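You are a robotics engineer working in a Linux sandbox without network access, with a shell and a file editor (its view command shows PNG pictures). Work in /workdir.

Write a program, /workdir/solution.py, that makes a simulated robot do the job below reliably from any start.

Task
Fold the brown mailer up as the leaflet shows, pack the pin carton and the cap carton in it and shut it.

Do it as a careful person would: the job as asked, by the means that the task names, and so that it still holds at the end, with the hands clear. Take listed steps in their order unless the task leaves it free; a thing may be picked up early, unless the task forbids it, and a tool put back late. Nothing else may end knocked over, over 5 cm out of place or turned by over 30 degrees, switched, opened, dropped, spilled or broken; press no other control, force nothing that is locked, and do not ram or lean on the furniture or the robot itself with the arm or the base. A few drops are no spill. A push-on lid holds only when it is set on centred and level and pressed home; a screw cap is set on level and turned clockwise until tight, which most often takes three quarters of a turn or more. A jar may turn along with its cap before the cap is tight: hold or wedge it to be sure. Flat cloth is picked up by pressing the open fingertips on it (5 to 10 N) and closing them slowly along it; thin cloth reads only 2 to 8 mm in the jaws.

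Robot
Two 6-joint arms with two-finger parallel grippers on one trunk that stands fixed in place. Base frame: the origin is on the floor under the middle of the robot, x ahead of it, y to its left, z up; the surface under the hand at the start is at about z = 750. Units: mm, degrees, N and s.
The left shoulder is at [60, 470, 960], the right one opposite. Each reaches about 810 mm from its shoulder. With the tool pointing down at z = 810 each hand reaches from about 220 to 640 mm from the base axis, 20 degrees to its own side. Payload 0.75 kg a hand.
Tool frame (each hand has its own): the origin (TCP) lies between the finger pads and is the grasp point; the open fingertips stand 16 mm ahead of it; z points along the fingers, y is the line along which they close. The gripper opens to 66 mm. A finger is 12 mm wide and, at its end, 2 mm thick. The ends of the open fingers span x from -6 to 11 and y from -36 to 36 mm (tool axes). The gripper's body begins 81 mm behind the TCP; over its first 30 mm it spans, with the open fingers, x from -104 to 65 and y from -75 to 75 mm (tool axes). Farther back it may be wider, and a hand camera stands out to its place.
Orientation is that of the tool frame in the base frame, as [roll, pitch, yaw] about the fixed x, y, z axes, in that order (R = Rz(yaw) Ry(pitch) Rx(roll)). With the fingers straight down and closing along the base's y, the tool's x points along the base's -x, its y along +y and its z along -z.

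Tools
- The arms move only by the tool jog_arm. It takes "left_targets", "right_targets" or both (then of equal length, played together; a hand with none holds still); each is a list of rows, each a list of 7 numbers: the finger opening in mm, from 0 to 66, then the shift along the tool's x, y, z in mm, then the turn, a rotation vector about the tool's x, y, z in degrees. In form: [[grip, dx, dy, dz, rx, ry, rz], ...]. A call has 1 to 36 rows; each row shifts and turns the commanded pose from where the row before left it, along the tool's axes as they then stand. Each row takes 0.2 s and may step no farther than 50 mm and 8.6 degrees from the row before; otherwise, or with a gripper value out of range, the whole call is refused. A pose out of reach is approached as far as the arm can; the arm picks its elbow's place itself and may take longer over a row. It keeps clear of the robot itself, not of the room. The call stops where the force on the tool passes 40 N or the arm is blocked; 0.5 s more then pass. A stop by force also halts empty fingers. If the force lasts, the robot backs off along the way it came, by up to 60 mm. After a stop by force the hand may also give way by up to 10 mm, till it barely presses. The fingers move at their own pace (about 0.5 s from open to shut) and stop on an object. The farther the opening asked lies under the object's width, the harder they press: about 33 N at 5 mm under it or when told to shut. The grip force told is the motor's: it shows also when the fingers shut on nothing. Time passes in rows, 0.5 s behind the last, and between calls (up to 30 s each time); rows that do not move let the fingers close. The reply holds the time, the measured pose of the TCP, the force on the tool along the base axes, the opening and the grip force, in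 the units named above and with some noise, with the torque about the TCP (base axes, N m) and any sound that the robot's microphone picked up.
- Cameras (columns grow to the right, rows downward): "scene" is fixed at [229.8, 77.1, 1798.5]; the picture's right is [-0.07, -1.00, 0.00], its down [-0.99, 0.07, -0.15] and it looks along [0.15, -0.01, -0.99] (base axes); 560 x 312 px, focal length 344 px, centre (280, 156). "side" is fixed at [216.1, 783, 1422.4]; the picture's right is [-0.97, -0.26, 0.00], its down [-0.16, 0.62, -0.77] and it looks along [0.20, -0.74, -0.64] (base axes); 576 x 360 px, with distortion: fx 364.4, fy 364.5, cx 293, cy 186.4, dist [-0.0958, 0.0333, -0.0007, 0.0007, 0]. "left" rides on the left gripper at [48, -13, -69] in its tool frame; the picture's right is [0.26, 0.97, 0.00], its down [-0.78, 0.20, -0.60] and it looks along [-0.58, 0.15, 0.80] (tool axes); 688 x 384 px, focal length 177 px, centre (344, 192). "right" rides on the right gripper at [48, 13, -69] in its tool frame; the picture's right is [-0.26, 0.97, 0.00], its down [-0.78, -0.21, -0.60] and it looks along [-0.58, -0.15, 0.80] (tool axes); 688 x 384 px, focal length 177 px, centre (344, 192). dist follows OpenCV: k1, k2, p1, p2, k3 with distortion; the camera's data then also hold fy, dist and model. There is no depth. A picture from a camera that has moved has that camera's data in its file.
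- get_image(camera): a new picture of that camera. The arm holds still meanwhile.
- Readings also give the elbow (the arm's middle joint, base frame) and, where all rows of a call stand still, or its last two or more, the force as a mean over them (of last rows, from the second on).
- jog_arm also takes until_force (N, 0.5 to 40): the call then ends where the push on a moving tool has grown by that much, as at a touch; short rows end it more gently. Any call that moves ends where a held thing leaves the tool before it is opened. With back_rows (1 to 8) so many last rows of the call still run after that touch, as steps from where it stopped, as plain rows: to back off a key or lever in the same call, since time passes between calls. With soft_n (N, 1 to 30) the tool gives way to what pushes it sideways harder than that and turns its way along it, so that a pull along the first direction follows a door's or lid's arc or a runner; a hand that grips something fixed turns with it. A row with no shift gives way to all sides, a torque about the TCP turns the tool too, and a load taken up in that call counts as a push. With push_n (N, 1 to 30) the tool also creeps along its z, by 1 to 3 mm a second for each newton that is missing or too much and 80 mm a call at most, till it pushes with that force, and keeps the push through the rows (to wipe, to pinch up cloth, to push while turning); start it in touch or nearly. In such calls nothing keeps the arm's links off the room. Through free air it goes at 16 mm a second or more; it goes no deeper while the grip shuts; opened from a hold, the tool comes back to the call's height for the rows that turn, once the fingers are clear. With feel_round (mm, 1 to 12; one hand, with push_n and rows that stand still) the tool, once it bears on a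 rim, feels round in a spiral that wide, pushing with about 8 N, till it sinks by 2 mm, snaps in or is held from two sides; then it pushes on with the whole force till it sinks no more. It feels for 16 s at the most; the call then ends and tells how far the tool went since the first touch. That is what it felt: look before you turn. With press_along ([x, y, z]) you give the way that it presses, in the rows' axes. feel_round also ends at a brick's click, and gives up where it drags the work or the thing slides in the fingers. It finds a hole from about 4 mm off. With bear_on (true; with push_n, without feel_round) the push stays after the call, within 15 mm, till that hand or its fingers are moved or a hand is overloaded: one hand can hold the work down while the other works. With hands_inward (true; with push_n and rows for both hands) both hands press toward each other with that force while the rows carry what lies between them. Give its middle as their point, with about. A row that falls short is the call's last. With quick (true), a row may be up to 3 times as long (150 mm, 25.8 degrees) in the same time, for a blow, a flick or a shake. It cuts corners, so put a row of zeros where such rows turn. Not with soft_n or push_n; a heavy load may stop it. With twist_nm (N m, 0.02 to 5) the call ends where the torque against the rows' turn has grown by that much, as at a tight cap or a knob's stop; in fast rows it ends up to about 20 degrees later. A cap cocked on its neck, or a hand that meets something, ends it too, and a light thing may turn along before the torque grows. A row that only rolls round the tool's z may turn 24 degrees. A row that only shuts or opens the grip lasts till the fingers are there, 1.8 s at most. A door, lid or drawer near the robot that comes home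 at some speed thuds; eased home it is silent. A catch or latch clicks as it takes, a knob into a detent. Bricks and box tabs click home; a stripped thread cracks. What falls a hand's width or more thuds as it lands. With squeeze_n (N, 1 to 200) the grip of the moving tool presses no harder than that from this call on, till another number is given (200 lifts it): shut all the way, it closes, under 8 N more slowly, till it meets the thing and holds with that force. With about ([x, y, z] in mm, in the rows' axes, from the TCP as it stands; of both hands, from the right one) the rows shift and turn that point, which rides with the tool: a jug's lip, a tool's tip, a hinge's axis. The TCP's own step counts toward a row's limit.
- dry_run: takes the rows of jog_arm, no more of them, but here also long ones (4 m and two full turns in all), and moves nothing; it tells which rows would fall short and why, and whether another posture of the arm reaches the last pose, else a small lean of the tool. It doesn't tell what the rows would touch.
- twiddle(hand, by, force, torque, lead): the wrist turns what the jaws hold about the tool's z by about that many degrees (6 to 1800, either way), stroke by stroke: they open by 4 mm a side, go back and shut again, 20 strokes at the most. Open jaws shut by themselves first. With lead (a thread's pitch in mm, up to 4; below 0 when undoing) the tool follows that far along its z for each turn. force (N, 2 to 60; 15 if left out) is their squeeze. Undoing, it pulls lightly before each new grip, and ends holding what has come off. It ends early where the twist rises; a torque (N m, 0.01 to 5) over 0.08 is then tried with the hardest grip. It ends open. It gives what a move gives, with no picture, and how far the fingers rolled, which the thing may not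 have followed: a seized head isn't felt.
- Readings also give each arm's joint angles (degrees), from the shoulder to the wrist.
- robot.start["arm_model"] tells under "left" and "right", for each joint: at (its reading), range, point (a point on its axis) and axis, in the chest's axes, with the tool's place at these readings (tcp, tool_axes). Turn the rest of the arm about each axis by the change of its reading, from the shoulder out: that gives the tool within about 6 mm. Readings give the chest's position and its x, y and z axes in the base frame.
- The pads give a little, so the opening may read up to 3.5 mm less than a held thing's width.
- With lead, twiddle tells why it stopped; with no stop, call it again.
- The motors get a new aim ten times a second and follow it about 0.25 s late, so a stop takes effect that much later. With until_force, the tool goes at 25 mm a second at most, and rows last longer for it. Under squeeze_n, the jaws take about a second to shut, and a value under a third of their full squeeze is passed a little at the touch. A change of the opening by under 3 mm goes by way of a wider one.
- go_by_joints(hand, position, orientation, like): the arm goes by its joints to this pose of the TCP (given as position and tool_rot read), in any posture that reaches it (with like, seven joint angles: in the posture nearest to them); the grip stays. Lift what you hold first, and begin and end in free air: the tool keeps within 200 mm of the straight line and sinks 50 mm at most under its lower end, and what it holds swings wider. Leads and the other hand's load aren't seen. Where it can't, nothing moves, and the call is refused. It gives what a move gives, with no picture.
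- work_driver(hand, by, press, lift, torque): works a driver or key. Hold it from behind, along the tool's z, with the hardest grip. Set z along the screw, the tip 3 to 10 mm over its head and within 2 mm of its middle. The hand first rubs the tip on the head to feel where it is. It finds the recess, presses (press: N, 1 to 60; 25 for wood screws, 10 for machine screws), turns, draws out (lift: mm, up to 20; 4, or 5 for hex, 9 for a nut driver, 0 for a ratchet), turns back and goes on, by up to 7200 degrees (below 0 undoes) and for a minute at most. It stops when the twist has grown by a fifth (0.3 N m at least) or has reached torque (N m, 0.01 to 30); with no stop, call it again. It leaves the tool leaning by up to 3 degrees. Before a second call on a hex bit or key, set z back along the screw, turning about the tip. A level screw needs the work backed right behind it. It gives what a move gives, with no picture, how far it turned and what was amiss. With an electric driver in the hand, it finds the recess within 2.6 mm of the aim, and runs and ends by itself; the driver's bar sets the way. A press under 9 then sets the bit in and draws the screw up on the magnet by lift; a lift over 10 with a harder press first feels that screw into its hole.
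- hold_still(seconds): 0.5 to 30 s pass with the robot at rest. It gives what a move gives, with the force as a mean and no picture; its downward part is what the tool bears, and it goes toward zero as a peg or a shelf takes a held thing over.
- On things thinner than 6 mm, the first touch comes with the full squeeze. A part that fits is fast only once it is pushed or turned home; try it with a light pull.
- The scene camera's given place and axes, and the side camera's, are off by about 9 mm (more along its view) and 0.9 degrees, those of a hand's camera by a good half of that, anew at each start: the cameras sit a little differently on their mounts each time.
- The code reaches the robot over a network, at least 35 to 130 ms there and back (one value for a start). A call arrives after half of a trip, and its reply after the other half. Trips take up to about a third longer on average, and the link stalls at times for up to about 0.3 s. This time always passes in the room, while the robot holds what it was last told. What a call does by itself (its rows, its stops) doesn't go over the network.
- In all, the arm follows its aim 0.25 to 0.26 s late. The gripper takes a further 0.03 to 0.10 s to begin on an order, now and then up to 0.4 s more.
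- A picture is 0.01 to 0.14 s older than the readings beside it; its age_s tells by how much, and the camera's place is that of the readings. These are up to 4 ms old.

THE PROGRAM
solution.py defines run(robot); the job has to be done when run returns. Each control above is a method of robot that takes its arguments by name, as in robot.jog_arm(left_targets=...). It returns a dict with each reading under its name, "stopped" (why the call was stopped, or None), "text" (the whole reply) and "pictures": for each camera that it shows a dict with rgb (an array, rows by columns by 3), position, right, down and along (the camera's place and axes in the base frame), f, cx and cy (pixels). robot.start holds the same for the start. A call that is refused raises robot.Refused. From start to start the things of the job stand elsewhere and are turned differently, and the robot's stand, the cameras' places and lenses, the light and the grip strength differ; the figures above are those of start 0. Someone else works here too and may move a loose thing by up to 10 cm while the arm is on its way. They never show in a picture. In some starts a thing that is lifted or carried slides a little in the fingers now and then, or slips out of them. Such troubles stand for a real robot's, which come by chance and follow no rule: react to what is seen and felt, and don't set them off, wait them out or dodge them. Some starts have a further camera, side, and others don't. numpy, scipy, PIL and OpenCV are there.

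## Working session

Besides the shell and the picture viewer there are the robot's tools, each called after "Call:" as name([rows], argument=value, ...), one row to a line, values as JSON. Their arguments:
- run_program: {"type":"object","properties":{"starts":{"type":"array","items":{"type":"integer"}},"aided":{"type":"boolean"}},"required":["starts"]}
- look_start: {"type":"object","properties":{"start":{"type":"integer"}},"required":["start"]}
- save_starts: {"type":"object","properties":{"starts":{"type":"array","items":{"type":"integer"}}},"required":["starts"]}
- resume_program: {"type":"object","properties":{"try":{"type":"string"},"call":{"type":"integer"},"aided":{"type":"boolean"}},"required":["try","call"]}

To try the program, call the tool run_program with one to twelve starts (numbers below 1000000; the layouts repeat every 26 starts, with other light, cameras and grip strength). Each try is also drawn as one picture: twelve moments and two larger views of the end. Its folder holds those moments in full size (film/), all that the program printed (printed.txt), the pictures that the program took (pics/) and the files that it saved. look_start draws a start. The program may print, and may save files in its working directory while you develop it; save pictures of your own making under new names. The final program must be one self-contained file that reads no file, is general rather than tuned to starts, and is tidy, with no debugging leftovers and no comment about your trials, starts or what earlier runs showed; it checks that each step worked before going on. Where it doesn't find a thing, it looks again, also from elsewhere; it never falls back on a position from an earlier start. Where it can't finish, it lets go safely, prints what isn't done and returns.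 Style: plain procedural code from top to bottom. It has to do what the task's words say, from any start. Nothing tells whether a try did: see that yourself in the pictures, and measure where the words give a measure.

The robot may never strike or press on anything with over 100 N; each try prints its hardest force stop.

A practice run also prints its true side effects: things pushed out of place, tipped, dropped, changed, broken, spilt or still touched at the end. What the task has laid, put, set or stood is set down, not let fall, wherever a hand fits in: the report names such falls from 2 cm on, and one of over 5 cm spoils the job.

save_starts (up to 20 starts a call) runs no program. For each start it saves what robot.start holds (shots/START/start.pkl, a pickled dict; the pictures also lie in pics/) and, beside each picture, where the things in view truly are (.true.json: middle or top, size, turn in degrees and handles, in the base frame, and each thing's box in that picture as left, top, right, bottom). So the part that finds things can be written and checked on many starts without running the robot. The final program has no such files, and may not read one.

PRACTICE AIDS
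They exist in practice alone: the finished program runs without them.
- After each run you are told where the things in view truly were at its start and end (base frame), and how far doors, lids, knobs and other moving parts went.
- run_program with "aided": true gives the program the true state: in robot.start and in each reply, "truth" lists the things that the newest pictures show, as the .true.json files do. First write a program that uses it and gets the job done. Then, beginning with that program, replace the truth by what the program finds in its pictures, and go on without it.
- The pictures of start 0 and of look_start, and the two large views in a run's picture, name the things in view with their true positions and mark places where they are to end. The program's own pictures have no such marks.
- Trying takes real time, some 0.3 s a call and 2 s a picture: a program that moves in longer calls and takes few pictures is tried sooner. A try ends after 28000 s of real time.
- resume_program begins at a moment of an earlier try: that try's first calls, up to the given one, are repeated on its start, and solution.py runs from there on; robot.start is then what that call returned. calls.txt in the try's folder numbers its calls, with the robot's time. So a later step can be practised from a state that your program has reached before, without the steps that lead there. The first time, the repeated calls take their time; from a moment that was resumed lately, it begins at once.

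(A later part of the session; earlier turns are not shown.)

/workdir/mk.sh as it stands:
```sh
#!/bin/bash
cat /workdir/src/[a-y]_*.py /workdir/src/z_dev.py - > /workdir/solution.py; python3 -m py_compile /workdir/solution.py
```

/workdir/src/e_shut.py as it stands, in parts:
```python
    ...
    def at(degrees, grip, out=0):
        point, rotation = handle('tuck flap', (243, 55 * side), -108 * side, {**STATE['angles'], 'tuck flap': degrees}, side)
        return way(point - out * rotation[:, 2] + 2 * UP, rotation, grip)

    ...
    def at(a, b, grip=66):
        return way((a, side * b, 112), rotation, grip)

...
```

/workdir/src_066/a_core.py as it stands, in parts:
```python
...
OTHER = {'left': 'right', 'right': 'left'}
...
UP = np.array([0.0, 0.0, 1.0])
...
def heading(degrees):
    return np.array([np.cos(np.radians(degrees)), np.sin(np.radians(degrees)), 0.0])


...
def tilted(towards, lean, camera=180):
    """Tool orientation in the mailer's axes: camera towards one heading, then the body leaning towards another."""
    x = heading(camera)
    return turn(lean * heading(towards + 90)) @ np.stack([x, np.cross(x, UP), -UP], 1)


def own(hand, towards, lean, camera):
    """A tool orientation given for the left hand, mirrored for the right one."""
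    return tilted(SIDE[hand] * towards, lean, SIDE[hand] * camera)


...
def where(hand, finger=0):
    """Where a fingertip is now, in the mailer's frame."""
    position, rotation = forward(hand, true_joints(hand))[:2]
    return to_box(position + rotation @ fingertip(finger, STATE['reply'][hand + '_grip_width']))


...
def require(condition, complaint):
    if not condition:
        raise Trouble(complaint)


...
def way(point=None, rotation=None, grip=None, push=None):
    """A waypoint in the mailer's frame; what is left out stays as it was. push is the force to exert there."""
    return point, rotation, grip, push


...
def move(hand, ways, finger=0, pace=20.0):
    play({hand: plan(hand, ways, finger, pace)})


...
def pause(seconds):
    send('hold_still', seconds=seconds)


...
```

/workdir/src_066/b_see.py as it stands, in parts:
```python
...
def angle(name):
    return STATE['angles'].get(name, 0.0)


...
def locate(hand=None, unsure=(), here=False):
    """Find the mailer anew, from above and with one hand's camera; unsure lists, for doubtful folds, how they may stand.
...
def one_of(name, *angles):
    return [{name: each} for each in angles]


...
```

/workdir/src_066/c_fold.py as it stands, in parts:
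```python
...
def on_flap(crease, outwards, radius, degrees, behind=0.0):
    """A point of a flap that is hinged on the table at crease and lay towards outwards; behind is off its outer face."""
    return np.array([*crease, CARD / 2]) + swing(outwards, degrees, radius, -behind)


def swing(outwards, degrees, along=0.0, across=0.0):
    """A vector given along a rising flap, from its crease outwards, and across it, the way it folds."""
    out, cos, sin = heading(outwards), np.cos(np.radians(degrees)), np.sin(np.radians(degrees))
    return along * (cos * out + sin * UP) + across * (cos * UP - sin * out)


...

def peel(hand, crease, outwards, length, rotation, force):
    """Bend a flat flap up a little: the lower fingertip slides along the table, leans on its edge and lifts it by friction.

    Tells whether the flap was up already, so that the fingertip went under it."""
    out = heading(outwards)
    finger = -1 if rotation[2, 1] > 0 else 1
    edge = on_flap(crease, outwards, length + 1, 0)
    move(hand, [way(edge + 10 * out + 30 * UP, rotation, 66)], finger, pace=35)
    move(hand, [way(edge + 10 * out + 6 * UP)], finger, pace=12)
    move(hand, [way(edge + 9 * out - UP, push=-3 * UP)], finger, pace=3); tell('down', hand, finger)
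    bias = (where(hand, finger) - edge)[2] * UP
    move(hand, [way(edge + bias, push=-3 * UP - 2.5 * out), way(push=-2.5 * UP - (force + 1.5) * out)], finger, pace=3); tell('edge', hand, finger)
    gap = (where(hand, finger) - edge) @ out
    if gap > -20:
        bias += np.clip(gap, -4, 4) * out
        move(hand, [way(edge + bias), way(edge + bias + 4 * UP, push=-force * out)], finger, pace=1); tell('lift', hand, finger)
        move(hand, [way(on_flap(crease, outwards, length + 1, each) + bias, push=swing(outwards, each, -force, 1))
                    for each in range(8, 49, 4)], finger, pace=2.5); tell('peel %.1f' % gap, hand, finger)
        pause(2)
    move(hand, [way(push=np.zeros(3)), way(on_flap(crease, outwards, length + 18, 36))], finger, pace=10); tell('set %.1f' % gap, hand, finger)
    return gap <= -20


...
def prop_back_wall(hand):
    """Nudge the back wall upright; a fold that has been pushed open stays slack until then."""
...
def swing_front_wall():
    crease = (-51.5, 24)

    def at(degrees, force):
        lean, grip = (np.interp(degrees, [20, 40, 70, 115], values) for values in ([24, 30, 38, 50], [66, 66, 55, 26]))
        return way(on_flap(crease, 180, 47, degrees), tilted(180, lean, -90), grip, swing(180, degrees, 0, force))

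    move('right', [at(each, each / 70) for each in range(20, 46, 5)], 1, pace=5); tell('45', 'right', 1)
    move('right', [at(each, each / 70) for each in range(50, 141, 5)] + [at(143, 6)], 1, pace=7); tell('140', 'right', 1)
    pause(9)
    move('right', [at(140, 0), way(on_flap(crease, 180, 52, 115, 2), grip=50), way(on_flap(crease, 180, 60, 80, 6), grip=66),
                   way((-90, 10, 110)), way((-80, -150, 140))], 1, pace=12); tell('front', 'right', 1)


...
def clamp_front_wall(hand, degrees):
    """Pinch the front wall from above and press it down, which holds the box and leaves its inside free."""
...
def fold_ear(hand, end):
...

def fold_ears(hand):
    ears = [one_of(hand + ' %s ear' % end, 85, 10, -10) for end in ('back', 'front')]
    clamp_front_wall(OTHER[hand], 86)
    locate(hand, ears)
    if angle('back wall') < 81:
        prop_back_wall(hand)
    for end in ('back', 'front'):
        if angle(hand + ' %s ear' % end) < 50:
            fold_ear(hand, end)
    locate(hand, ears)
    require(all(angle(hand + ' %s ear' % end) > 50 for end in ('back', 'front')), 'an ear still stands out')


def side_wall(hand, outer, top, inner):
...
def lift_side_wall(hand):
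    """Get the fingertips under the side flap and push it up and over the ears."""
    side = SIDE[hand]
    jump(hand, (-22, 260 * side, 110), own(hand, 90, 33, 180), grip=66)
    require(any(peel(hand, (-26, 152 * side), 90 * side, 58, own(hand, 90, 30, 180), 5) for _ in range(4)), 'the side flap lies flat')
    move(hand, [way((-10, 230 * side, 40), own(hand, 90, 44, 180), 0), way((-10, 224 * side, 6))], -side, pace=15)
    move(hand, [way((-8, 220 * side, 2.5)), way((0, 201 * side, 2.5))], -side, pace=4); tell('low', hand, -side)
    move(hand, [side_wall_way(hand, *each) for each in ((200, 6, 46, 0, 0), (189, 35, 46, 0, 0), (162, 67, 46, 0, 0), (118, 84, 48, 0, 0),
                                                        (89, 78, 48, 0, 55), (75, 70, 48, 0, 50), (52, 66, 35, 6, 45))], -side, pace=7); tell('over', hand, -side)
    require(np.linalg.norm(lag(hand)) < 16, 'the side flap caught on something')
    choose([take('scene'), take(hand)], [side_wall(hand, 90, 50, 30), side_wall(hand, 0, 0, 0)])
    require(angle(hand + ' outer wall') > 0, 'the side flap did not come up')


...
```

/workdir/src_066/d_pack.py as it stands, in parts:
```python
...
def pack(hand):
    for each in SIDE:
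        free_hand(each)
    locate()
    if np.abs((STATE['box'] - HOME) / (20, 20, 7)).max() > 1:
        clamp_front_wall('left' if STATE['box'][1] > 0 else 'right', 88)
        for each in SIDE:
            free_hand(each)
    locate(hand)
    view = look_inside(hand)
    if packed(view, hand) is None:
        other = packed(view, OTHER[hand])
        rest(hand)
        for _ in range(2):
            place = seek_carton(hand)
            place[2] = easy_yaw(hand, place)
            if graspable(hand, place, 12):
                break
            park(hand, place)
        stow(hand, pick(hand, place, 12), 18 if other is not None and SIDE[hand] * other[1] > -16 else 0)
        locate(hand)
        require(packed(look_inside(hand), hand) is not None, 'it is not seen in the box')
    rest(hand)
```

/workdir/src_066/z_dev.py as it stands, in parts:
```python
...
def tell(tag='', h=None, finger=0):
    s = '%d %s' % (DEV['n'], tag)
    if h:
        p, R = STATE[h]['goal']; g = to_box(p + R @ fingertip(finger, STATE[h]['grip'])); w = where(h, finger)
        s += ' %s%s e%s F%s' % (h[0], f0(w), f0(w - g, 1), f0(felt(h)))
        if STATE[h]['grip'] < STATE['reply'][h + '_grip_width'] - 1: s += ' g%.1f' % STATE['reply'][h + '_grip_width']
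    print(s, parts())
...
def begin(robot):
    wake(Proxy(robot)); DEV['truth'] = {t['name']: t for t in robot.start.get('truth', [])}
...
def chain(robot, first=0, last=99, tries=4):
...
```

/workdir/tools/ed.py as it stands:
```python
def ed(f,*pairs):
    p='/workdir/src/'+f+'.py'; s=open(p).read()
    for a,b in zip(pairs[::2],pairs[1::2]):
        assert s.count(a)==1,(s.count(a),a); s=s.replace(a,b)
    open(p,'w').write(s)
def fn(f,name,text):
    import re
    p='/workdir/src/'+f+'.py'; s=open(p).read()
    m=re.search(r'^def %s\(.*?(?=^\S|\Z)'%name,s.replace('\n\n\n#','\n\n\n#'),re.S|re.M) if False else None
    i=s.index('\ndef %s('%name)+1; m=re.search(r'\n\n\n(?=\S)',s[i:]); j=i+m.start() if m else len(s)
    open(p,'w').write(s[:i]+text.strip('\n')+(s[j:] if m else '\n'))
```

```bash
cd /workdir && diff src_064/c_fold.py src/c_fold.py | head -220; ./lg 66.0 6 7 | head -60
```

```text
31c31
< def hold(hand, spot, rotation, force, grip=0):
---
> def hold(hand, spot, rotation, force):
34c34
<     move(hand, [way(spot + 10 * UP - 25 * rotation[:, 2], rotation, grip)], pace=35)
---
>     move(hand, [way(spot + 10 * UP - 25 * rotation[:, 2], rotation, 0)], pace=35)
46d45
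<     check_place()
52,54c51,58
<     rotation = own(hand, 90, 40, 90)
<     jump(hand, (0, 200 * SIDE[hand], 90), rotation, grip=66)
<     hold(hand, (0, 144 * SIDE[hand]), rotation, 15, 66)
---
>     rotation = own(hand, 90, 46, 180)
>     jump(hand, (0, 190 * SIDE[hand], 90), rotation, grip=0)
>     hold(hand, (0, 131 * SIDE[hand]), rotation, 19)
> 
> 
> def pinch(hand, panel):
>     move(hand, [way(grip=12), way(grip=0), way(), way()], pace=10); tell('pinch ' + panel, hand)
>     require(opening(hand) > 1, 'the %s is not in the fingers' % panel)
93a98,115
> def lid_grasp(hand, back=0):
>     """The pose that pinches the upright lid from the side, or holds it leaning back by so many degrees."""
>     angles = {**STATE['angles'], 'back wall': angle('back wall') - back}
>     return handle('lid', (160, 58 * SIDE[hand]), -108 * SIDE[hand], angles, SIDE[hand])
> 
> 
> def pinch_lid(hand):
>     point, rotation = lid_grasp(hand)
>     jump(hand, point - 170 * rotation[:, 2], rotation, grip=50)
>     check_place()
>     move(hand, [way(*lid_grasp(hand))], pace=20)
>     pinch(hand, 'lid')
> 
> 
> def leave_lid(hand):
>     move(hand, [way(grip=50), way(), way(where(hand) + 170 * backwards(hand))], pace=20)
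> 
> 
95c117
<     """Pinch the upright lid from the side and slide the mailer by it to goal = (x, y, yaw)."""
---
>     """Slide the mailer by its upright lid to goal = (x, y, yaw)."""
100,104c122
<         point, rotation = handle('lid', (160, 58 * SIDE[hand]), -108 * SIDE[hand], STATE['angles'], SIDE[hand])
<         jump(hand, point - 170 * rotation[:, 2], rotation, grip=50)
<         check_place()
<         move(hand, [way(point, rotation)], pace=20)
<         move(hand, [way(grip=12), way(grip=0), way(), way()], pace=10); tell('lid pinch', hand)
---
>         pinch_lid(hand)
105a124
>         point, rotation = lid_grasp(hand)
107c126
<         move(hand, [way(grip=40), way(), way(point - 170 * rotation[:, 2])], pace=20)
---
>         leave_lid(hand)
113c132,134
<     """Bend a flat flap up a little: the lower fingertip slides along the table, leans on its edge and lifts it by friction."""
---
>     """Bend a flat flap up a little: the lower fingertip slides along the table, leans on its edge and lifts it by friction.
> 
>     Tells whether the flap was up already, so that the fingertip went under it."""
123,130c144,151
<     bias += np.clip(gap, -4, 4) * out
<     move(hand, [way(edge + bias), way(edge + bias + 4 * UP, push=-force * out)], finger, pace=1); tell('lift', hand, finger)
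<     move(hand, [way(on_flap(crease, outwards, length + 1, each) + bias, push=swing(outwards, each, -force, 1))
<                 for each in range(8, 49, 4)], finger, pace=2.5)
<     sunk = (on_flap(crease, outwards, length + 1, 48) + bias - where(hand, finger)) @ swing(outwards, 48, 1); tell('peel %.1f' % sunk, hand, finger)
<     pause(2)
<     move(hand, [way(push=np.zeros(3)), way(on_flap(crease, outwards, length + 18, 36))], finger, pace=10); tell('set', hand, finger)
<     return sunk < 13 or gap < -16
---
>     if gap > -20:
>         bias += np.clip(gap, -4, 4) * out
>         move(hand, [way(edge + bias), way(edge + bias + 4 * UP, push=-force * out)], finger, pace=1); tell('lift', hand, finger)
>         move(hand, [way(on_flap(crease, outwards, length + 1, each) + bias, push=swing(outwards, each, -force, 1))
>                     for each in range(8, 49, 4)], finger, pace=2.5); tell('peel %.1f' % gap, hand, finger)
>         pause(2)
>     move(hand, [way(push=np.zeros(3)), way(on_flap(crease, outwards, length + 18, 36))], finger, pace=10); tell('set %.1f' % gap, hand, finger)
>     return gap <= -20
136c157,159
<     """The right hand takes the lid by its wing and swings lid and back wall far over; card keeps only part of a fold."""
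---
>     """The right hand takes the lid by its wing and swings lid and back wall far over; card keeps only part of a fold.
> 
>     On the way it bends the wing straight again, so that the side flap can pass it later."""
138c161,162
<         angles = {'back wall': degrees, 'lid': np.interp(degrees, [50, 130], [0, -8]), 'right wing': np.interp(degrees, [0, 70], [45, 0])}
---
>         angles = {'back wall': degrees, 'lid': np.interp(degrees, [50, 130], [0, -8]),
>                   'right wing': np.interp(degrees, [0, 70, 85], [45, 0, -14])}
145,146c169,170
<     require(any(peel('right', (175, -76.9), -90, 49.5, tilted(-90, 35), 7) for _ in range(3)), 'the wing did not come up')
<     move('right', [way((160, -170, 90), grip=44)], -1)
---
>     peel('right', (175, -76.9), -90, 49.5, tilted(-90, 35), 7)
>     move('right', [way((160, -170, 90))], -1)
150,152c174,178
<     move('right', [way((168, -140, 0), push=-2 * UP), way((170, -105, 0)), way((170, -95, 4), push=np.zeros(3)), way((170, -86, 7)),
<                    way(grip=10)], 1, pace=5)
<     move('right', [way(point, rotation, 0)], pace=5); tell('clamp', 'right')
---
>     move('right', [way((168, -138, 2)), way((170, -105, 2)), way((170, -95, 4)), way((170, -86, 7))], 1, pace=5); tell('under', 'right', 1)
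>     require(np.linalg.norm(lag('right')) < 15, 'the wing did not come up')
>     move('right', [way(grip=10)], 1, pace=7)
>     move('right', [way(point, rotation, 0), way(), way()], pace=5); tell('clamp', 'right')
>     require(opening('right') > 1, 'the wing is not in the fingers')
154,155c180
<     move('left', [way((0, 142, 60), own('left', 90, 40, 90), 66)], pace=30)
<     hold('left', (0, 142), own('left', 90, 40, 90), 15, 66)
---
>     pin_side('left')
161c186,204
<     STATE['angles'].update({'back wall': 72, 'right wing': 12})
---
>     STATE['angles'].update({'back wall': 72, 'right wing': 0})
> 
> 
> def behind_back_wall(hand, degrees, b=66, behind=4, rise=0, force=0):
>     """The waypoint at which the shut fingers bear on the back wall from behind, just under the lid."""
>     towards, lean = (np.interp(degrees, [80, 105, 140], values) for values in ([58, 48, 40], [61, 48, 30]))
>     point = on_panel('back wall', (102, SIDE[hand] * b), {'back wall': degrees}, behind) + rise * UP
>     return way(point, own(hand, towards, lean, 172), 0, swing(0, degrees, 0, force))
> 
> 
> def get_behind_back_wall(hand):
>     start = min(angle('back wall'), 78)
>     jump(hand, (20, 240 * SIDE[hand], 130), own(hand, 70, 50, 180), grip=0)
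>     move(hand, [behind_back_wall(hand, start, *each) for each in ((190, 18, 30), (120, 16), (66, 12))], pace=25); tell('behind', hand)
>     return start
> 
> 
> def leave_back_wall(hand):
>     move(hand, [behind_back_wall(hand, 82, *each) for each in ((66, 12), (130, 18), (200, 20, 50))], pace=15); tell('back', hand)
166,177c209,214
<     def at(degrees, b=66, behind=4, rise=0, force=0):
<         towards, lean = (np.interp(degrees, [80, 105, 140], values) for values in ([60, 48, 40], [57, 48, 30]))
<         return way(on_panel('back wall', (103, -b), {'back wall': degrees}, behind) + rise * UP, own('right', towards, lean, 180), 0,
<                    swing(0, degrees, 0, force))
< 
<     start = min(angle('back wall'), 80)
<     jump('right', (20, -240, 130), own('right', 70, 50, 180), grip=0)
<     move('right', [at(start, 190, 22, 30), at(start, 120, 20), at(start, 66, 14)], pace=25); tell('behind', 'right')
<     move('right', [at(each, force=each / 100) for each in np.linspace(start, 139, 11)], pace=6); tell('140', 'right')
<     move('right', [way(where('right') + swing(0, 140, 0, 10), push=swing(0, 158, 0, 12))], pace=3); tell('147', 'right')
<     pause(10)
<     move('right', [at(each) for each in range(140, 85, -6)] + [at(84, 66, 12), at(84, 130, 18), at(84, 200, 20, 50)], pace=15); tell('back', 'right')
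---
>     start = get_behind_back_wall('right')
>     move('right', [behind_back_wall('right', each, force=each / 100) for each in np.linspace(start, 139, 11)], pace=6); tell('140', 'right')
>     move('right', [way(where('right') + swing(0, 140, 0, 10), push=swing(0, 158, 0, 14))], pace=3); tell('147', 'right')
>     pause(25)
>     move('right', [behind_back_wall('right', each) for each in range(140, 85, -6)], pace=15)
>     leave_back_wall('right')
180a218,226
> def prop_back_wall(hand):
>     """Nudge the back wall upright; a fold that has been pushed open stays slack until then."""
>     get_behind_back_wall(hand)
>     move(hand, [behind_back_wall(hand, 84), behind_back_wall(hand, 94, force=1)], pace=4); tell('prop', hand)
>     move(hand, [behind_back_wall(hand, 82)], pace=2)
>     leave_back_wall(hand)
>     STATE['angles']['back wall'] = 87
> 
> 
198c244,257
< def swing_front_wall(stands):
---
> def wedge_front_wall():
>     """Tip the mailer back by its lid, put the right hand's lower fingertip under the front wall and pin the floor down again."""
>     rotation = tilted(180, 24, -90)
>     pinch_lid('left')
>     jump('right', (-110, -150, 130), rotation, 1, 66)
>     move('right', [way((-120, 24, 85))], 1, pace=40)
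>     move('left', [way(*lid_grasp('left', each)) for each in range(5, 31, 5)], pace=6); tell('tipped', 'left')
>     move('right', [way((-120, 24, 35)), way((-114, 24, 17)), way((-97, 24, 13))], 1, pace=8); tell('under', 'right', 1)
>     move('left', [way(*lid_grasp('left', each)) for each in range(25, 4, -5)], pace=5); tell('lowered', 'left')
>     leave_lid('left')
>     pin_floor('left')
> 
> 
> def swing_front_wall():
202c261
<         lean, grip = (np.interp(degrees, [5, 40, 70, 115], values) for values in ([18, 30, 38, 50], [66, 66, 55, 26]))
---
>         lean, grip = (np.interp(degrees, [20, 40, 70, 115], values) for values in ([24, 30, 38, 50], [66, 66, 55, 26]))
205,219c264
<     steepest = [each for each in (26, 20, 14) if within_reach('right', to_base((-92, 24, 12)), box_axes() @ tilted(180, each, -90))]
<     rotation = tilted(180, max(steepest + [6]), -90); tell('lean %s' % steepest)
<     jump('right', (-110, -150, 130), rotation, 1, 66)
<     move('right', [way((-112, 24, 85))], 1, pace=40)
<     if angle('front wall') < 10:
<         move('left', [way(push=(-2, 0, -23))])
<         for _ in range(3):
<             raised = peel('right', crease, 180, 58.9, rotation, 5)
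<             locate(None, stands)
<             if raised:
<                 break
<         move('left', [way(push=-17 * UP)])
<     move('right', [way((-124, 24, 45)), way((-122, 24, 20), tilted(180, 14, -90)), way((-120, 24, 4))], 1, pace=10)
<     move('right', [way((-117, 24, 0.5), push=-2 * UP), way((-104, 24, 0.5), tilted(180, 18, -90))], 1, pace=3); tell('low', 'right', 1)
<     move('right', [at(each, each / 70) for each in range(4, 45, 5)], 1, pace=5); tell('44', 'right', 1)
---
>     move('right', [at(each, each / 70) for each in range(20, 46, 5)], 1, pace=5); tell('45', 'right', 1)
229,230c274
<     slide_by_lid((max(405, STATE['first x'] + 40), 0, 0), (12, 18, 5))
<     pin_floor('left')
---
>     slide_by_lid((416, 5, 0), (9, 15, 5))
232c276,277
<     swing_front_wall(stands)
---
>     wedge_front_wall()
>     swing_front_wall()
235c280
<     STATE['angles'].update({'left front ear': -12, 'right front ear': -12})
---
220 LOC s+l (377.7 2.7 0.8) sh0.97 {b=82 f=89 Lbe=85 Lfe=85 Rbe=85 Rfe=85} [-4 1 2 y0] Lbe=85 Lfe=86 Rbe=87 Rfe=83 b=82 f=89
222 behind l(73 66 48) e(-2.4 0.1 0.5) F(0 0 -0) [-4 1 2 y1] Lbe=85 Lfe=86 Rbe=87 Rfe=83 b=82 f=89
223 prop l(54 66 54) e(0.4 0.0 1.5) F(0 0 -0) [-4 1 3 y1 t2] Lbe=85 Lfe=86 Rbe=87 Rfe=83 b=93 f=91
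225 back l(79 198 98) e(-0.8 -1.8 -0.6) F(-0 1 -0) [-4 1 2 y1] Lbe=85 Lfe=86 Rbe=87 Rfe=83 b=92 f=89
229 down l(-28 221 1) e(-1.5 0.7 0.8) F(-3 3 6) [-4 1 2 y1] Lbe=85 Lfe=86 Rbe=87 Rfe=83 b=92 f=89
230 edge l(-30 209 2) e(-4.1 -2.1 0.6) F(-1 13 1) [-4 0 2 y1] Lbe=85 Lfe=86 Rbe=87 Rfe=83 b=91 f=89
231 lift l(-30 208 3) e(-4.2 -1.0 -2.0) F(1 6 -1) [-4 -1 2 y1] Lbe=85 Lfe=86 Lout=2 Rbe=87 Rfe=83 b=91 f=90
232 peel -2.1 l(-34 182 45) e(-8.4 -7.5 0.1) F(-1 2 0) [-4 -1 2 y1] Lbe=85 Lfe=86 Lin=10 Lout=19 Ltop=10 Rbe=87 Rfe=83 b=91 f=90
234 set -2.1 l(-28 212 47) e(-1.7 -1.9 1.5) F(2 -1 0) [-3 -1 2 y1] Lbe=85 Lfe=86 Lout=5 Rbe=87 Rfe=83 b=91 f=89
237 down l(-27 222 1) e(-0.6 1.5 1.1) F(0 1 3) [-3 -1 2 y1] Lbe=85 Lfe=86 Lout=5 Rbe=87 Rfe=83 b=91 f=89
238 edge l(-37 198 3) e(-11.2 -12.5 1.8) F(-2 0 -0) [-3 -1 2 y1] Lbe=85 Lfe=86 Lout=7 Rbe=87 Rfe=83 b=91 f=89
239 lift l(-36 195 6) e(-10.5 -12.1 0.9) F(-2 2 -1) [-3 -1 2 y1] Lbe=85 Lfe=86 Lout=9 Ltop=1 Rbe=87 Rfe=83 b=91 f=89
240 peel -12.5 l(-35 181 45) e(-8.9 -6.7 0.1) F(-1 3 -0) [-3 -1 2 y2] Lbe=85 Lfe=86 Lin=8 Lout=21 Ltop=9 Rbe=87 Rfe=83 b=91 f=89
242 set -12.5 l(-27 211 47) e(-1.1 -2.3 1.1) F(2 -2 -0) [-3 -1 2 y2] Lbe=85 Lfe=86 Lout=6 Rbe=87 Rfe=83 b=91 f=89
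245 down l(-28 221 1) e(-2.3 0.7 1.0) F(-2 5 8) [-3 -1 2 y2] Lbe=85 Lfe=86 Lout=6 Rbe=87 Rfe=83 b=91 f=89
246 edge l(-37 197 4) e(-11.0 -13.8 2.4) F(1 1 -1) [-3 -1 2 y2] Lbe=85 Lfe=86 Lout=8 Rbe=87 Rfe=83 b=91 f=89
247 lift l(-36 192 9) e(-9.6 -15.2 3.3) F(-1 -2 -1) [-3 -1 2 y2] Lbe=85 Lfe=86 Lin=1 Lout=12 Ltop=2 Rbe=87 Rfe=83 b=91 f=89
248 peel -13.8 l(-35 182 44) e(-8.8 -5.9 -0.7) F(-2 3 0) [-3 -1 2 y2] Lbe=85 Lfe=86 Lin=9 Lout=20 Ltop=10 Rbe=87 Rfe=83 b=91 f=89
250 set -13.8 l(-26 210 47) e(0.2 -3.4 1.5) F(1 -1 -0) [-3 -1 2 y2] Lbe=85 Lfe=86 Lout=6 Rbe=87 Rfe=83 b=91 f=89
253 down l(-27 220 1) e(-1.0 -0.4 1.1) F(-1 4 6) [-3 -1 2 y2] Lbe=85 Lfe=86 Lout=6 Rbe=87 Rfe=83 b=91 f=89
254 edge l(-38 198 3) e(-11.8 -13.4 1.7) F(-0 1 -1) [-3 -1 2 y2] Lbe=85 Lfe=86 Lout=7 Rbe=87 Rfe=83 b=91 f=89
255 lift l(-36 192 8) e(-9.8 -14.7 3.1) F(-1 1 -1) [-3 -1 2 y2] Lbe=85 Lfe=86 Lin=1 Lout=11 Ltop=2 Rbe=87 Rfe=83 b=91 f=89
256 peel -13.4 l(-34 180 44) e(-7.6 -7.1 -0.8) F(-0 2 -0) [-3 -1 1 y2] Lbe=85 Lfe=86 Lin=8 Lout=21 Ltop=9 Rbe=87 Rfe=83 b=91 f=89
258 set -13.4 l(-26 210 48) e(-0.4 -3.6 1.7) F(1 -1 1) [-3 -1 2 y2] Lbe=85 Lfe=86 Lout=7 Rbe=87 Rfe=83 b=91 f=89
!! roll the left side wall over: the side flap lies flat
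258  [-3 -1 2 y2] Lbe=85 Lfe=86 Lout=7 Rbe=87 Rfe=83 b=91 f=89
267 LOC s (378.6 2.1 1.1) sh0.95 {b=90 f=84} [-3 1 1 y1] 
269 LOC s (378.4 2.1 0.9) sh0.96 {b=90 f=84} [-2 1 1 y1] Lfe=86 Rbe=87 Rfe=83 b=91 f=83
272 pinch front wall r(-53 -25 25) e(-0.3 0.6 1.0) F(-0 -0 1) g1.9 [-2 1 1 y0] Lbe=85 Lfe=86 Lout=7 Rbe=87 Rfe=83 b=90 f=86
273 press r(-54 -25 25) e(-0.9 0.6 0.9) F(0 4 15) g2.0 [-2 0 2 y0] Lbe=85 Lfe=86 Lout=7 Rbe=87 Rfe=83 b=90 f=84
277 LOC s+l (379.3 1.6 0.7) sh0.89 {b=89 f=89 Lbe=85 Lfe=85 Rbe=85 Rfe=85 Rw=-3} [-4 0 2 y0] Lbe=85 Lfe=86 Lout=7 Rbe=87 Rfe=83 b=90 f=88
281 down l(-25 222 2) e(1.2 2.0 1.2) F(-1 2 4) [-4 0 2 y1] Lbe=85 Lfe=86 Lout=7 Rbe=87 Rfe=83 b=90 f=89
282 edge l(-35 196 3) e(-8.9 -14.7 1.9) F(-2 4 1) [-4 0 1 y1] Lbe=85 Lfe=86 Lout=9 Rbe=87 Rfe=83 b=90 f=89
283 lift l(-34 193 8) e(-8.5 -14.4 2.3) F(1 -0 -1) [-4 0 2 y1] Lbe=85 Lfe=86 Lin=1 Lout=12 Ltop=2 Rbe=87 Rfe=83 b=90 f=89
284 peel -14.7 l(-34 182 44) e(-8.0 -5.3 -1.7) F(-1 4 1) [-4 0 1 y1] Lbe=85 Lfe=86 Lin=9 Lout=20 Ltop=10 Rbe=87 Rfe=83 b=90 f=89
286 set -14.7 l(-26 211 47) e(-0.2 -2.6 0.9) F(2 -2 -1) [-4 0 2 y1] Lbe=85 Lfe=86 Lout=7 Rbe=87 Rfe=83 b=90 f=89
289 down l(-27 221 1) e(-0.9 1.5 0.9) F(-4 4 8) [-4 0 2 y1] Lbe=85 Lfe=86 Lout=7 Rbe=87 Rfe=83 b=90 f=89
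290 edge l(-37 197 3) e(-10.9 -13.9 1.5) F(-1 1 -0) [-4 0 2 y1] Lbe=85 Lfe=86 Lout=8 Rbe=87 Rfe=83 b=90 f=89
291 lift l(-35 193 8) e(-8.8 -13.9 3.2) F(1 -0 -1) [-4 0 2 y1] Lbe=85 Lfe=86 Lout=11 Ltop=1 Rbe=87 Rfe=83 b=90 f=89
292 peel -13.9 l(-33 182 44) e(-7.0 -5.8 -1.0) F(-0 3 1) [-4 0 1 y1] Lbe=85 Lfe=86 Lin=9 Lout=20 Ltop=9 Rbe=87 Rfe=83 b=90 f=89
294 set -13.9 l(-26 212 47) e(0.4 -1.8 0.8) F(3 -1 -0) [-4 0 2 y1] Lbe=85 Lfe=86 Lout=7 Rbe=87 Rfe=83 b=90 f=89
297 down l(-26 221 1) e(0.3 1.1 1.2) F(-1 4 8) [-4 0 2 y1] Lbe=85 Lfe=86 Lout=7 Rbe=87 Rfe=83 b=90 f=89
298 edge l(-37 197 3) e(-10.7 -13.7 1.8) F(-1 1 -2) [-4 0 2 y1] Lbe=85 Lfe=86 Lout=8 Rbe=87 Rfe=83 b=90 f=89
299 lift l(-35 192 9) e(-9.3 -14.5 3.3) F(1 -0 -2) [-4 0 2 y1] Lbe=85 Lfe=86 Lin=1 Lout=12 Ltop=2 Rbe=87 Rfe=83 b=90 f=89
300 peel -13.7 l(-34 181 45) e(-8.0 -6.1 -0.3) F(-1 1 -1) [-4 0 2 y1] Lbe=85 Lfe=86 Lin=8 Lout=22 Ltop=8 Rbe=87 Rfe=83 b=90 f=89
302 set -13.7 l(-25 212 48) e(0.7 -1.7 2.3) F(2 -1 1) [-4 -1 2 y1] Lbe=85 Lfe=86 Lout=7 Rbe=87 Rfe=83 b=90 f=89
305 down l(-25 222 2) e(1.1 1.7 1.3) F(0 2 4) [-4 -1 2 y1] Lbe=85 Lfe=86 Lout=7 Rbe=87 Rfe=83 b=90 f=89
306 edge l(-36 197 4) e(-10.2 -13.9 2.6) F(-0 1 -1) [-4 -1 2 y2] Lbe=85 Lfe=86 Lout=8 Rbe=87 Rfe=83 b=90 f=89
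307 lift l(-36 195 8) e(-9.7 -12.5 2.3) F(-1 1 -0) [-4 -1 2 y1] Lbe=85 Lfe=86 Lout=11 Rbe=87 Rfe=83 b=90 f=89
308 peel -13.9 l(-34 182 45) e(-7.8 -5.6 -0.3) F(-3 3 -1) [-3 -1 1 y1] Lbe=85 Lfe=86 Lin=8 Lout=21 Ltop=8 Rbe=87 Rfe=83 b=90 f=89
310 set -13.9 l(-26 212 47) e(-0.1 -1.9 1.3) F(1 -1 -0) [-3 -1 2 y1] Lbe=85 Lfe=86 Lout=7 Rbe=87 Rfe=83 b=90 f=89
!! roll the left side wall over: the side flap lies flat
310  [-3 -1 2 y1] Lbe=85 Lfe=86 Lout=7 Rbe=87 Rfe=83 b=90 f=89
319 LOC s (379.0 0.4 1.5) sh0.95 {b=89 f=83} [-3 1 1 y1] 
321 LOC s (378.7 0.5 1.3) sh0.97 {b=90 f=83} [-3 1 1 y1] Lfe=86 Rbe=87 Rfe=83 b=90 f=83
324 pinch front wall r(-53 -25 26) e(-0.1 0.8 1.5) F(1 1 -1) g1.6 [-3 2 2 y1] Lbe=85 Lfe=86 Lout=7 Rbe=87 Rfe=83 b=89 f=86
325 press r(-54 -25 24) e(-0.5 0.3 0.3) F(1 4 16) g1.7 [-3 2 2 y1] Lbe=85 Lfe=86 Lout=7 Rbe=87 Rfe=83 b=89 f=84
329 LOC s+l (379.8 0.8 1.6) sh0.93 {b=89 f=89 Lbe=85 Lfe=85 Rbe=85 Rfe=85 Rw=-3} [-4 1 2 y0] Lbe=85 Lfe=86 Lout=7 Rbe=87 Rfe=83 b=89 f=89
333 down l(-27 222 1) e(-1.4 2.2 1.1) F(-3 3 11) [-4 1 2 y1] Lbe=85 Lfe=86 Lout=7 Rbe=87 Rfe=83 b=89 f=89
334 edge l(-36 197 2) e(-10.2 -13.7 1.0) F(0 1 -0) [-4 1 2 y1] Lbe=85 Lfe=86 Lout=8 Rbe=87 Rfe=83 b=89 f=89
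```

```bash
cd /workdir && ./lg 66.15 3 6 | head -90; ./lg 66.14 3 4 | head -60
```

```text
105 LOC s (332.1 1.4 0.7) sh0.98 {b=90} [0 -3 2 y0] Lbe=-18 Lfe=1 Ltop=1 Rbe=-18 b=89
107 LOC s (332.1 1.4 0.7) sh0.98 {b=89} [0 -3 2 y0] Lbe=-18 Ltop=1 Rbe=-18
109 pinch lid l(54 58 110) e(0.7 -0.2 0.0) F(0 -0 0) g1.7 [0 -3 2 y0] Lbe=-18 Lfe=1 Ltop=1 Rbe=-18 b=89
110 slid l(53 58 111) e(-0.6 -0.0 -0.1) F(-2 0 0) g1.7 [-2 -3 2 y0] Lbe=-18 Lfe=1 Ltop=1 Rbe=-18 b=88
112 LOC s (413.9 5.3 0.1) sh0.98 {b=89} [0 -3 1 y0] Lbe=-18 Lfe=1 Ltop=1
115 LOC s+r (413.7 5.8 0.2) sh0.97 {b=88 Lbe=-10 Lw=3 Rbe=-10} [0 -4 1 y0] Lbe=-18 Ltop=1 Rbe=-18
117 LOC s (413.8 5.3 0.0) sh0.98 {b=88} [0 -3 1 y0] Lbe=-18 Ltop=1 Rbe=-18
119 pinch lid l(55 57 110) e(-0.6 -0.6 0.2) F(-1 1 -0) g1.9 [-1 -3 2 y0] Lbe=-18 Lfe=1 Ltop=1 Rbe=-18 b=88
122 tipped l(111 59 95) e(1.5 0.7 2.2) F(0 0 1) g1.9 [6 -3 18 y1 t17] Lbe=-13 Lfe=1 Ltop=1 b=76 lid=-1
123 under r(-97 22 14) e(0.2 -1.9 1.3) F(1 1 -0) [6 -3 18 y1 t17] Lbe=-13 Lfe=1 Ltop=1 b=76 lid=-1
124 lowered l(67 59 110) e(2.5 1.0 0.5) F(3 -0 -0) g1.9 [5 -2 12 y0 t11] Lbe=-13 Lfe=1 Ltop=1 b=95
130 hold l(21 69 4) e(0.3 1.5 1.4) F(1 -2 15) [4 -1 2 y0] Lbe=-13 Ltop=1 Rbe=-13 b=86 f=24
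131 45 r(-92 22 27) e(-7.0 -1.9 -7.4) F(-0 2 -5) g65.9 [5 -2 2 y1] Lbe=-13 Ltop=1 Rbe=-13 b=86 f=36
132 140 r(-14 25 34) e(0.2 0.8 4.5) F(-3 2 7) [5 -2 1 y1] Lbe=-13 Lfe=-9 Ltop=1 Rbe=-13 Rfe=-9 b=86 f=140
134 front r(-81 -151 141) e(-0.8 -0.7 1.2) F(-0 -0 -1) [6 -2 1 y1] Lbe=-13 Lfe=-1 Ltop=1 Rbe=-13 Rfe=-1 b=85 f=83
137 LOC s+r (418.0 7.1 1.7) sh0.97 {b=84 f=85 Lbe=-10 Rbe=-10} [1 -4 1 y-1] Lbe=-13 Ltop=1 Rbe=-13 b=85 f=83
== mark s4 call 139
141 LOC s (418.0 6.3 1.4) sh0.99 {b=84 f=85} [2 -3 1 y0] Ltop=1
143 LOC s (418.0 6.3 1.5) sh0.97 {b=84 f=85} [2 -3 1 y-1] Lbe=-13 Ltop=1 b=85 f=83
146 pinch front wall l(-52 24 26) e(1.4 -1.1 2.1) F(1 -1 -1) g1.9 [2 -3 2 y-1] Lbe=-13 Ltop=1 Rbe=-13 b=85 f=85
148 press l(-52 26 25) e(0.7 0.6 0.9) F(1 -3 15) g2.0 [1 -2 2 y0] Lbe=-13 Ltop=1 Rbe=-13 b=85 f=84
152 LOC s+r (378.4 1.4 -0.1) sh0.94 {b=84 f=84 Lbe=-10 Lfe=-8 Lw=2 Rbe=-10 Rfe=10} [1 -3 2 y0] Lbe=-13 Ltop=1 Rbe=-13 b=85 f=84
155 38 r(41 -115 19) e(2.3 -3.1 -0.2) F(3 1 -2) [-12 7 2 y-4] Lbe=-13 Rbe=7 b=85 f=87
156 94 r(27 -94 21) e(2.0 -5.7 -0.1) F(0 -1 -1) [-10 10 1 y-2] Lbe=-13 Rbe=42 b=92 f=86
157 150 r(43 -73 15) e(13.0 -18.3 -1.5) F(1 -8 3) [-8 13 1 y0] Lbe=-13 Rbe=55 b=93 f=86
!! fold in the right ears: the right back ear jams
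157  [-8 13 1 y0] Lbe=-13 Rbe=55 b=93 f=86
166 LOC s (355.4 48.4 -13.1) sh0.95 {b=87 f=85 lid=3} [2 -3 1 y0] 
168 LOC s (355.4 48.5 -13.0) sh0.95 {b=87 f=86 lid=3} [2 -3 1 y0] Lbe=-13 b=90 f=83
171 pinch front wall l(-53 26 25) e(0.4 0.1 1.2) F(-0 -1 2) g1.8 [1 -3 2 y0] Lbe=-13 Rbe=27 b=89 f=85
173 press l(-52 27 25) e(1.1 1.0 1.1) F(2 -3 15) g1.9 [2 -3 2 y0] Lbe=-13 Rbe=27 b=86 f=84
177 LOC s+r (379.3 0.2 -0.3) sh0.90 {b=86 f=83 Lbe=-10 Lfe=-8 Rbe=85 Rfe=10} [1 -3 2 y-1] Lbe=-13 Rbe=27 b=86 f=84
180 38 r(-42 -113 14) e(-3.6 -1.6 -2.3) F(-2 -2 0) [1 -3 2 y-1] Lbe=-13 Rbe=27 Rfe=34 b=86 f=84
181 94 r(-26 -92 15) e(-0.4 -3.5 -2.8) F(-0 -3 0) [1 -3 2 y-1] Lbe=-13 Rbe=27 Rfe=80 b=86 f=84
182 150 r(-25 -57 17) e(4.3 -2.0 -0.3) F(1 0 -1) [1 -3 2 y-1] Rbe=27 Rfe=146 b=86 f=84
184 right front ear r(-31 -224 115) e(-0.3 -0.0 -1.9) F(2 0 -1) [1 -3 2 y-1] Lbe=-14 Rfe=86 b=86 f=84
187 LOC s+r (379.1 0.5 -0.5) sh0.89 {b=86 f=84 Lbe=-10 Lfe=-8 Rbe=85 Rfe=85} [1 -3 2 y0] Lbe=-14 Rbe=27 Rfe=86 b=86 f=84
== mark s5 call 187
190 LOC s (378.3 -0.6 -0.6) sh0.92 {b=86 f=85} [1 -3 1 y0] Rbe=27 Rfe=86 b=86 f=83
192 LOC s (378.0 -0.5 -0.7) sh0.93 {b=86 f=85} [1 -4 1 y0] Rbe=27 Rfe=86 b=86 f=83
195 pinch front wall r(-53 -26 24) e(0.1 -0.2 0.3) F(-1 -0 1) g1.5 [1 -4 2 y0] Lbe=-14 Rbe=27 Rfe=86 b=86 f=86
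196 press r(-54 -26 24) e(-0.7 -0.6 0.1) F(1 3 14) g1.6 [1 -4 2 y0] Lbe=-14 Rbe=27 Rfe=86 b=86 f=85
200 LOC s+l (377.6 -0.5 -0.7) sh0.91 {b=84 f=84 Lbe=-10 Lfe=10 lid=3 Rbe=85 Rfe=85} [1 -3 1 y0] Lbe=-14 Rbe=27 Rfe=86 b=86 f=85
203 38 l(42 116 18) e(3.6 4.4 -1.1) F(2 0 -2) [1 -3 4 y1 t2] Lbe=30 Rbe=27 Rfe=86 b=86 f=87
204 94 l(27 94 19) e(2.0 6.0 -1.6) F(-1 3 -0) [1 -3 2 y1] Lbe=78 Rbe=27 Rfe=86 b=90 f=85
205 150 l(27 56 16) e(-2.2 1.9 -0.9) F(-2 1 0) [1 -3 2 y1] Lbe=142 Rbe=27 Rfe=86 b=82 f=85
207 left back ear l(30 225 121) e(-1.2 0.9 -0.6) F(0 -0 -0) [1 -3 2 y1] Lbe=84 Rbe=27 Rfe=86 b=79 f=85
210 38 l(-43 112 16) e(-4.3 0.1 -0.4) F(-1 -0 -1) [1 -3 2 y1] Lbe=84 Lfe=34 Rbe=27 Rfe=86 b=79 f=85
211 94 l(-26 92 16) e(-0.8 3.9 -1.3) F(-1 2 0) [1 -3 2 y1] Lbe=84 Lfe=76 Rbe=27 Rfe=86 b=79 f=85
212 150 l(-26 58 17) e(3.3 3.9 -0.1) F(1 0 -0) [1 -3 2 y1] Lbe=84 Lfe=144 Rbe=27 Rfe=86 b=79 f=85
214 left front ear l(-31 225 116) e(-0.4 0.8 -1.2) F(1 -0 -1) [0 -3 2 y1] Lbe=84 Lfe=85 Rbe=27 Rfe=86 b=79 f=85
217 LOC s+l (377.3 -0.7 0.0) sh0.91 {b=78 f=85 Lbe=85 Lfe=85 Rbe=85 Rfe=85} [1 -3 2 y0] Lbe=84 Lfe=85 Rbe=27 Rfe=86 b=79 f=85
133 LOC s (356.8 4.9 -2.2) sh0.97 {b=90} [-7 2 1 y0] Lbe=-20 Lfe=1 Ltop=1 Rlidw=-2 b=90
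135 LOC s (356.8 5.0 -2.2) sh0.97 {b=90} [-7 2 1 y0] Lbe=-20 Ltop=1 Rbe=-20 Rlidw=-2
137 pinch lid l(50 58 109) e(-0.8 -0.5 -0.4) F(1 -1 -1) g1.8 [-7 2 2 y0] Lbe=-20 Lfe=1 Ltop=1 Rbe=-20 Rlidw=-2 b=90
138 slid l(50 58 110) e(-0.9 -0.4 -1.0) F(1 -0 -1) g1.8 [-7 4 2 y0] Lbe=-20 Lfe=1 Ltop=1 Rbe=-20 Rlidw=-2 b=90 lid=1
140 LOC s (416.1 6.2 -0.1) sh0.98 {b=90} [-7 3 1 y0] Lbe=-20 Lfe=1 Ltop=1 Rlidw=-2 lid=1
143 LOC s+r (416.7 6.2 -0.1) sh0.95 {b=89 Lbe=-10 Lw=2 lid=2 Rbe=-10 Rw=-2} [-8 3 1 y0] Lbe=-20 Lfe=1 Ltop=1 Rbe=-20 Rlidw=-2 lid=1
145 LOC s (416.1 6.2 -0.1) sh0.98 {b=90 lid=2} [-7 3 1 y0] Lbe=-20 Lfe=1 Ltop=1 Rbe=-20 Rlidw=-2 lid=1
147 pinch lid l(50 58 110) e(-0.1 0.0 0.3) F(-0 -1 1) g2.0 [-6 3 2 y0] Lbe=-20 Lfe=1 Ltop=1 Rbe=-20 Rlidw=-2 b=90 lid=2
150 tipped l(106 57 99) e(1.1 -0.8 3.3) F(-1 0 2) g2.0 [1 1 13 y1 t12] Lbe=-14 Lfe=1 Ltop=1 Rlidw=-2 b=76 lid=-1
151 under r(-98 26 14) e(-1.2 1.6 1.5) F(0 2 -0) [1 1 13 y1 t12] Lbe=-14 Lfe=1 Ltop=1 Rlidw=-2 b=76 lid=-1
152 lowered l(62 59 110) e(2.5 0.7 0.9) F(2 -1 -1) g2.0 [0 3 9 y1 t8] Lbe=-16 Lfe=1 Ltop=1 b=95
158 hold l(21 68 4) e(-0.1 1.2 1.0) F(1 -2 17) [0 4 1 y0] Lbe=-16 Ltop=1 Rbe=-16 b=87 f=16
159 45 r(-84 25 35) e(0.8 1.0 0.8) F(1 5 0) g65.9 [0 3 1 y1] Lbe=-16 Ltop=1 b=87 f=3
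160 140 r(0 9 21) e(14.0 -14.8 -9.0) F(0 -0 0) [0 4 1 y1] Lbe=-16 Ltop=1 Rbe=-16 b=87 f=3
162 front r(-83 -148 140) e(-2.8 1.6 0.1) F(-0 -0 -1) [0 4 1 y1] Lbe=-16 Ltop=1 Rbe=-16 Rlidw=-2 b=87 f=3
165 LOC s+r (422.8 7.3 0.4) sh0.96 {b=86 Lbe=-10 Lw=3 lid=3 Rbe=-10} [-7 3 1 y1] Lbe=-16 Ltop=1 Rbe=-16 Rlidw=-2 b=87 f=3
!! raise the front wall: the front wall does not stand
165  [-7 3 1 y1] Lbe=-16 Ltop=1 Rbe=-16 Rlidw=-2 b=87 f=3
172 LOC s (423.4 8.5 0.4) sh0.99 {b=86 lid=3} [-7 3 1 y1] 
175 LOC s+r (423.5 8.2 0.4) sh0.97 {b=86 Lbe=-10 Lw=3 lid=3 Rbe=-10} [-7 3 1 y1] Rbe=-16 Rlidw=-2 b=87 f=3
177 LOC s (423.3 8.4 0.3) sh0.99 {b=87 lid=3} [-7 3 1 y1] Lbe=-16 Rbe=-16 Rlidw=-2
179 pinch lid l(56 58 110) e(0.3 -0.1 0.4) F(1 1 0) g1.7 [-4 2 2 y1] Lbe=-16 Rbe=-16 Rlidw=-2 b=88 f=3 lid=1
182 tipped l(111 58 96) e(1.1 -0.4 3.2) F(1 -0 1) g1.7 [2 1 17 y1 t16] Lbe=-12 Rlidw=-2 b=76 f=3
183 under r(-98 24 13) e(-1.4 -0.2 -0.1) F(-2 -2 -0) [2 1 17 y1 t16] Lbe=-12 b=76 f=3
184 lowered l(67 59 109) e(2.0 0.8 0.3) F(3 -0 0) g1.7 [0 3 8 y1 t7] Lbe=-16 b=91 f=4
190 hold l(21 68 4) e(0.0 1.1 1.1) F(-1 1 18) [0 4 1 y1] Lbe=-16 Rbe=-16 b=88 f=16
191 45 r(-99 26 23) e(-13.8 1.6 -11.2) F(-4 4 -2) g65.9 [0 4 1 y1] Lbe=-16 Rbe=-16 b=88 f=24
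192 140 r(-14 27 33) e(0.1 3.2 3.1) F(-3 5 5) [1 4 1 y1] Lbe=-16 Lfe=-3 Rfe=-3 b=88 f=136
194 front r(-80 -149 140) e(0.4 1.1 0.3) F(0 1 0) [1 4 1 y1] Lbe=-16 Lfe=-1 Rbe=-16 Rfe=-1 Rlidw=-1 b=88 f=80
197 LOC s+r (430.4 9.0 1.0) sh0.95 {b=85 f=81 Lbe=-10 Lw=2 lid=4 Rbe=-10} [-6 3 1 y0] Lbe=-16 Lfe=-1 Rbe=-16 Rlidw=-1 b=88 f=80
```

```bash
cd /workdir && python3 - <<'E'
exec(open('/workdir/tools/ed.py').read())
fn('c_fold','peel','''
def peel(hand, crease, outwards, length, rotation, force):
    """Bend a flat flap up a little: the lower fingertip slides along the table, leans on its edge and lifts it by friction."""
    out = heading(outwards)
    finger = -1 if rotation[2, 1] > 0 else 1
    edge = on_flap(crease, outwards, length + 1, 0)
    move(hand, [way(edge + 10 * out + 30 * UP, rotation, 66)], finger, pace=35)
    move(hand, [way(edge + 10 * out + 6 * UP)], finger, pace=12)
    move(hand, [way(edge + 9 * out - UP, push=-3 * UP)], finger, pace=3); tell('down', hand, finger)
    bias = (where(hand, finger) - edge)[2] * UP
    move(hand, [way(edge + bias, push=-3 * UP - 2.5 * out), way(push=-2.5 * UP - (force + 1.5) * out)], finger, pace=3); tell('edge', hand, finger)
    bias += np.clip((where(hand, finger) - edge) @ out, -4, 4) * out
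    move(hand, [way(edge + bias), way(edge + bias + 4 * UP, push=-force * out)], finger, pace=1)
    move(hand, [way(on_flap(crease, outwards, length + 1, each) + bias, push=swing(outwards, each, -force, 1))
                for each in range(8, 49, 4)], finger, pace=2.5); tell('peel', hand, finger)
    pause(2)
    move(hand, [way(push=np.zeros(3)), way(on_flap(crease, outwards, length + 18, 36))], finger, pace=10); tell('set', hand, finger)
''')
ed('c_fold',
"""    require(any(peel(hand, (-26, 152 * side), 90 * side, 58, own(hand, 90, 30, 180), 5) for _ in range(4)), 'the side flap lies flat')
""","""    for _ in range(2):
        peel(hand, (-26, 152 * side), 90 * side, 58, own(hand, 90, 30, 180), 5)
""",
"    pause(25)\n","    pause(18)\n",
"for each in range(5, 31, 5)], pace=6); tell('tipped'","for each in range(5, 36, 5)], pace=6); tell('tipped'",
"way((-114, 24, 17)), way((-97, 24, 13))]","way((-114, 24, 17)), way((-92, 24, 13))]",
"for each in range(25, 4, -5)], pace=5); tell('lowered'","for each in range(30, 4, -5)], pace=5); tell('lowered'",
"""        lean, grip = (np.interp(degrees, [20, 40, 70, 115], values) for values in ([24, 30, 38, 50], [66, 66, 55, 26]))
        return way(on_flap(crease, 180, 47, degrees), tilted(180, lean, -90), grip, swing(180, degrees, 0, force))
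""","""        radius, lean, grip = (np.interp(degrees, [20, 40, 70, 115], values)
                              for values in ([42, 43, 47, 47], [24, 30, 38, 50], [66, 66, 55, 26]))
        return way(on_flap(crease, 180, radius, degrees), tilted(180, lean, -90), grip, swing(180, degrees, 0, force))
""",
"+ [at(143, 6)], 1, pace=7); tell('140', 'right', 1)\n    pause(9)","+ [at(146, 9)], 1, pace=7); tell('140', 'right', 1)\n    pause(14)",
)
fn('c_fold','fold_ears','''
def fold_ears(hand):
    ears = [hand + ' back ear', hand + ' front ear']
    clamp_front_wall(OTHER[hand], 86)
    locate(hand)
    if angle('back wall') < 75:
        prop_back_wall(hand)
    for end, ear in zip(('back', 'front'), ears):
        if angle(ear) < 50:
            fold_ear(hand, end)
    locate(hand, [one_of(ear, 85, 10, -10) for ear in ears])
    require(all(angle(ear) > 50 for ear in ears), 'an ear still stands out')
''')
E
./mk.sh <<'E'
def trial(robot):
    begin(robot); chain(robot,0,99,3)
E
```

```text
(no output)
```

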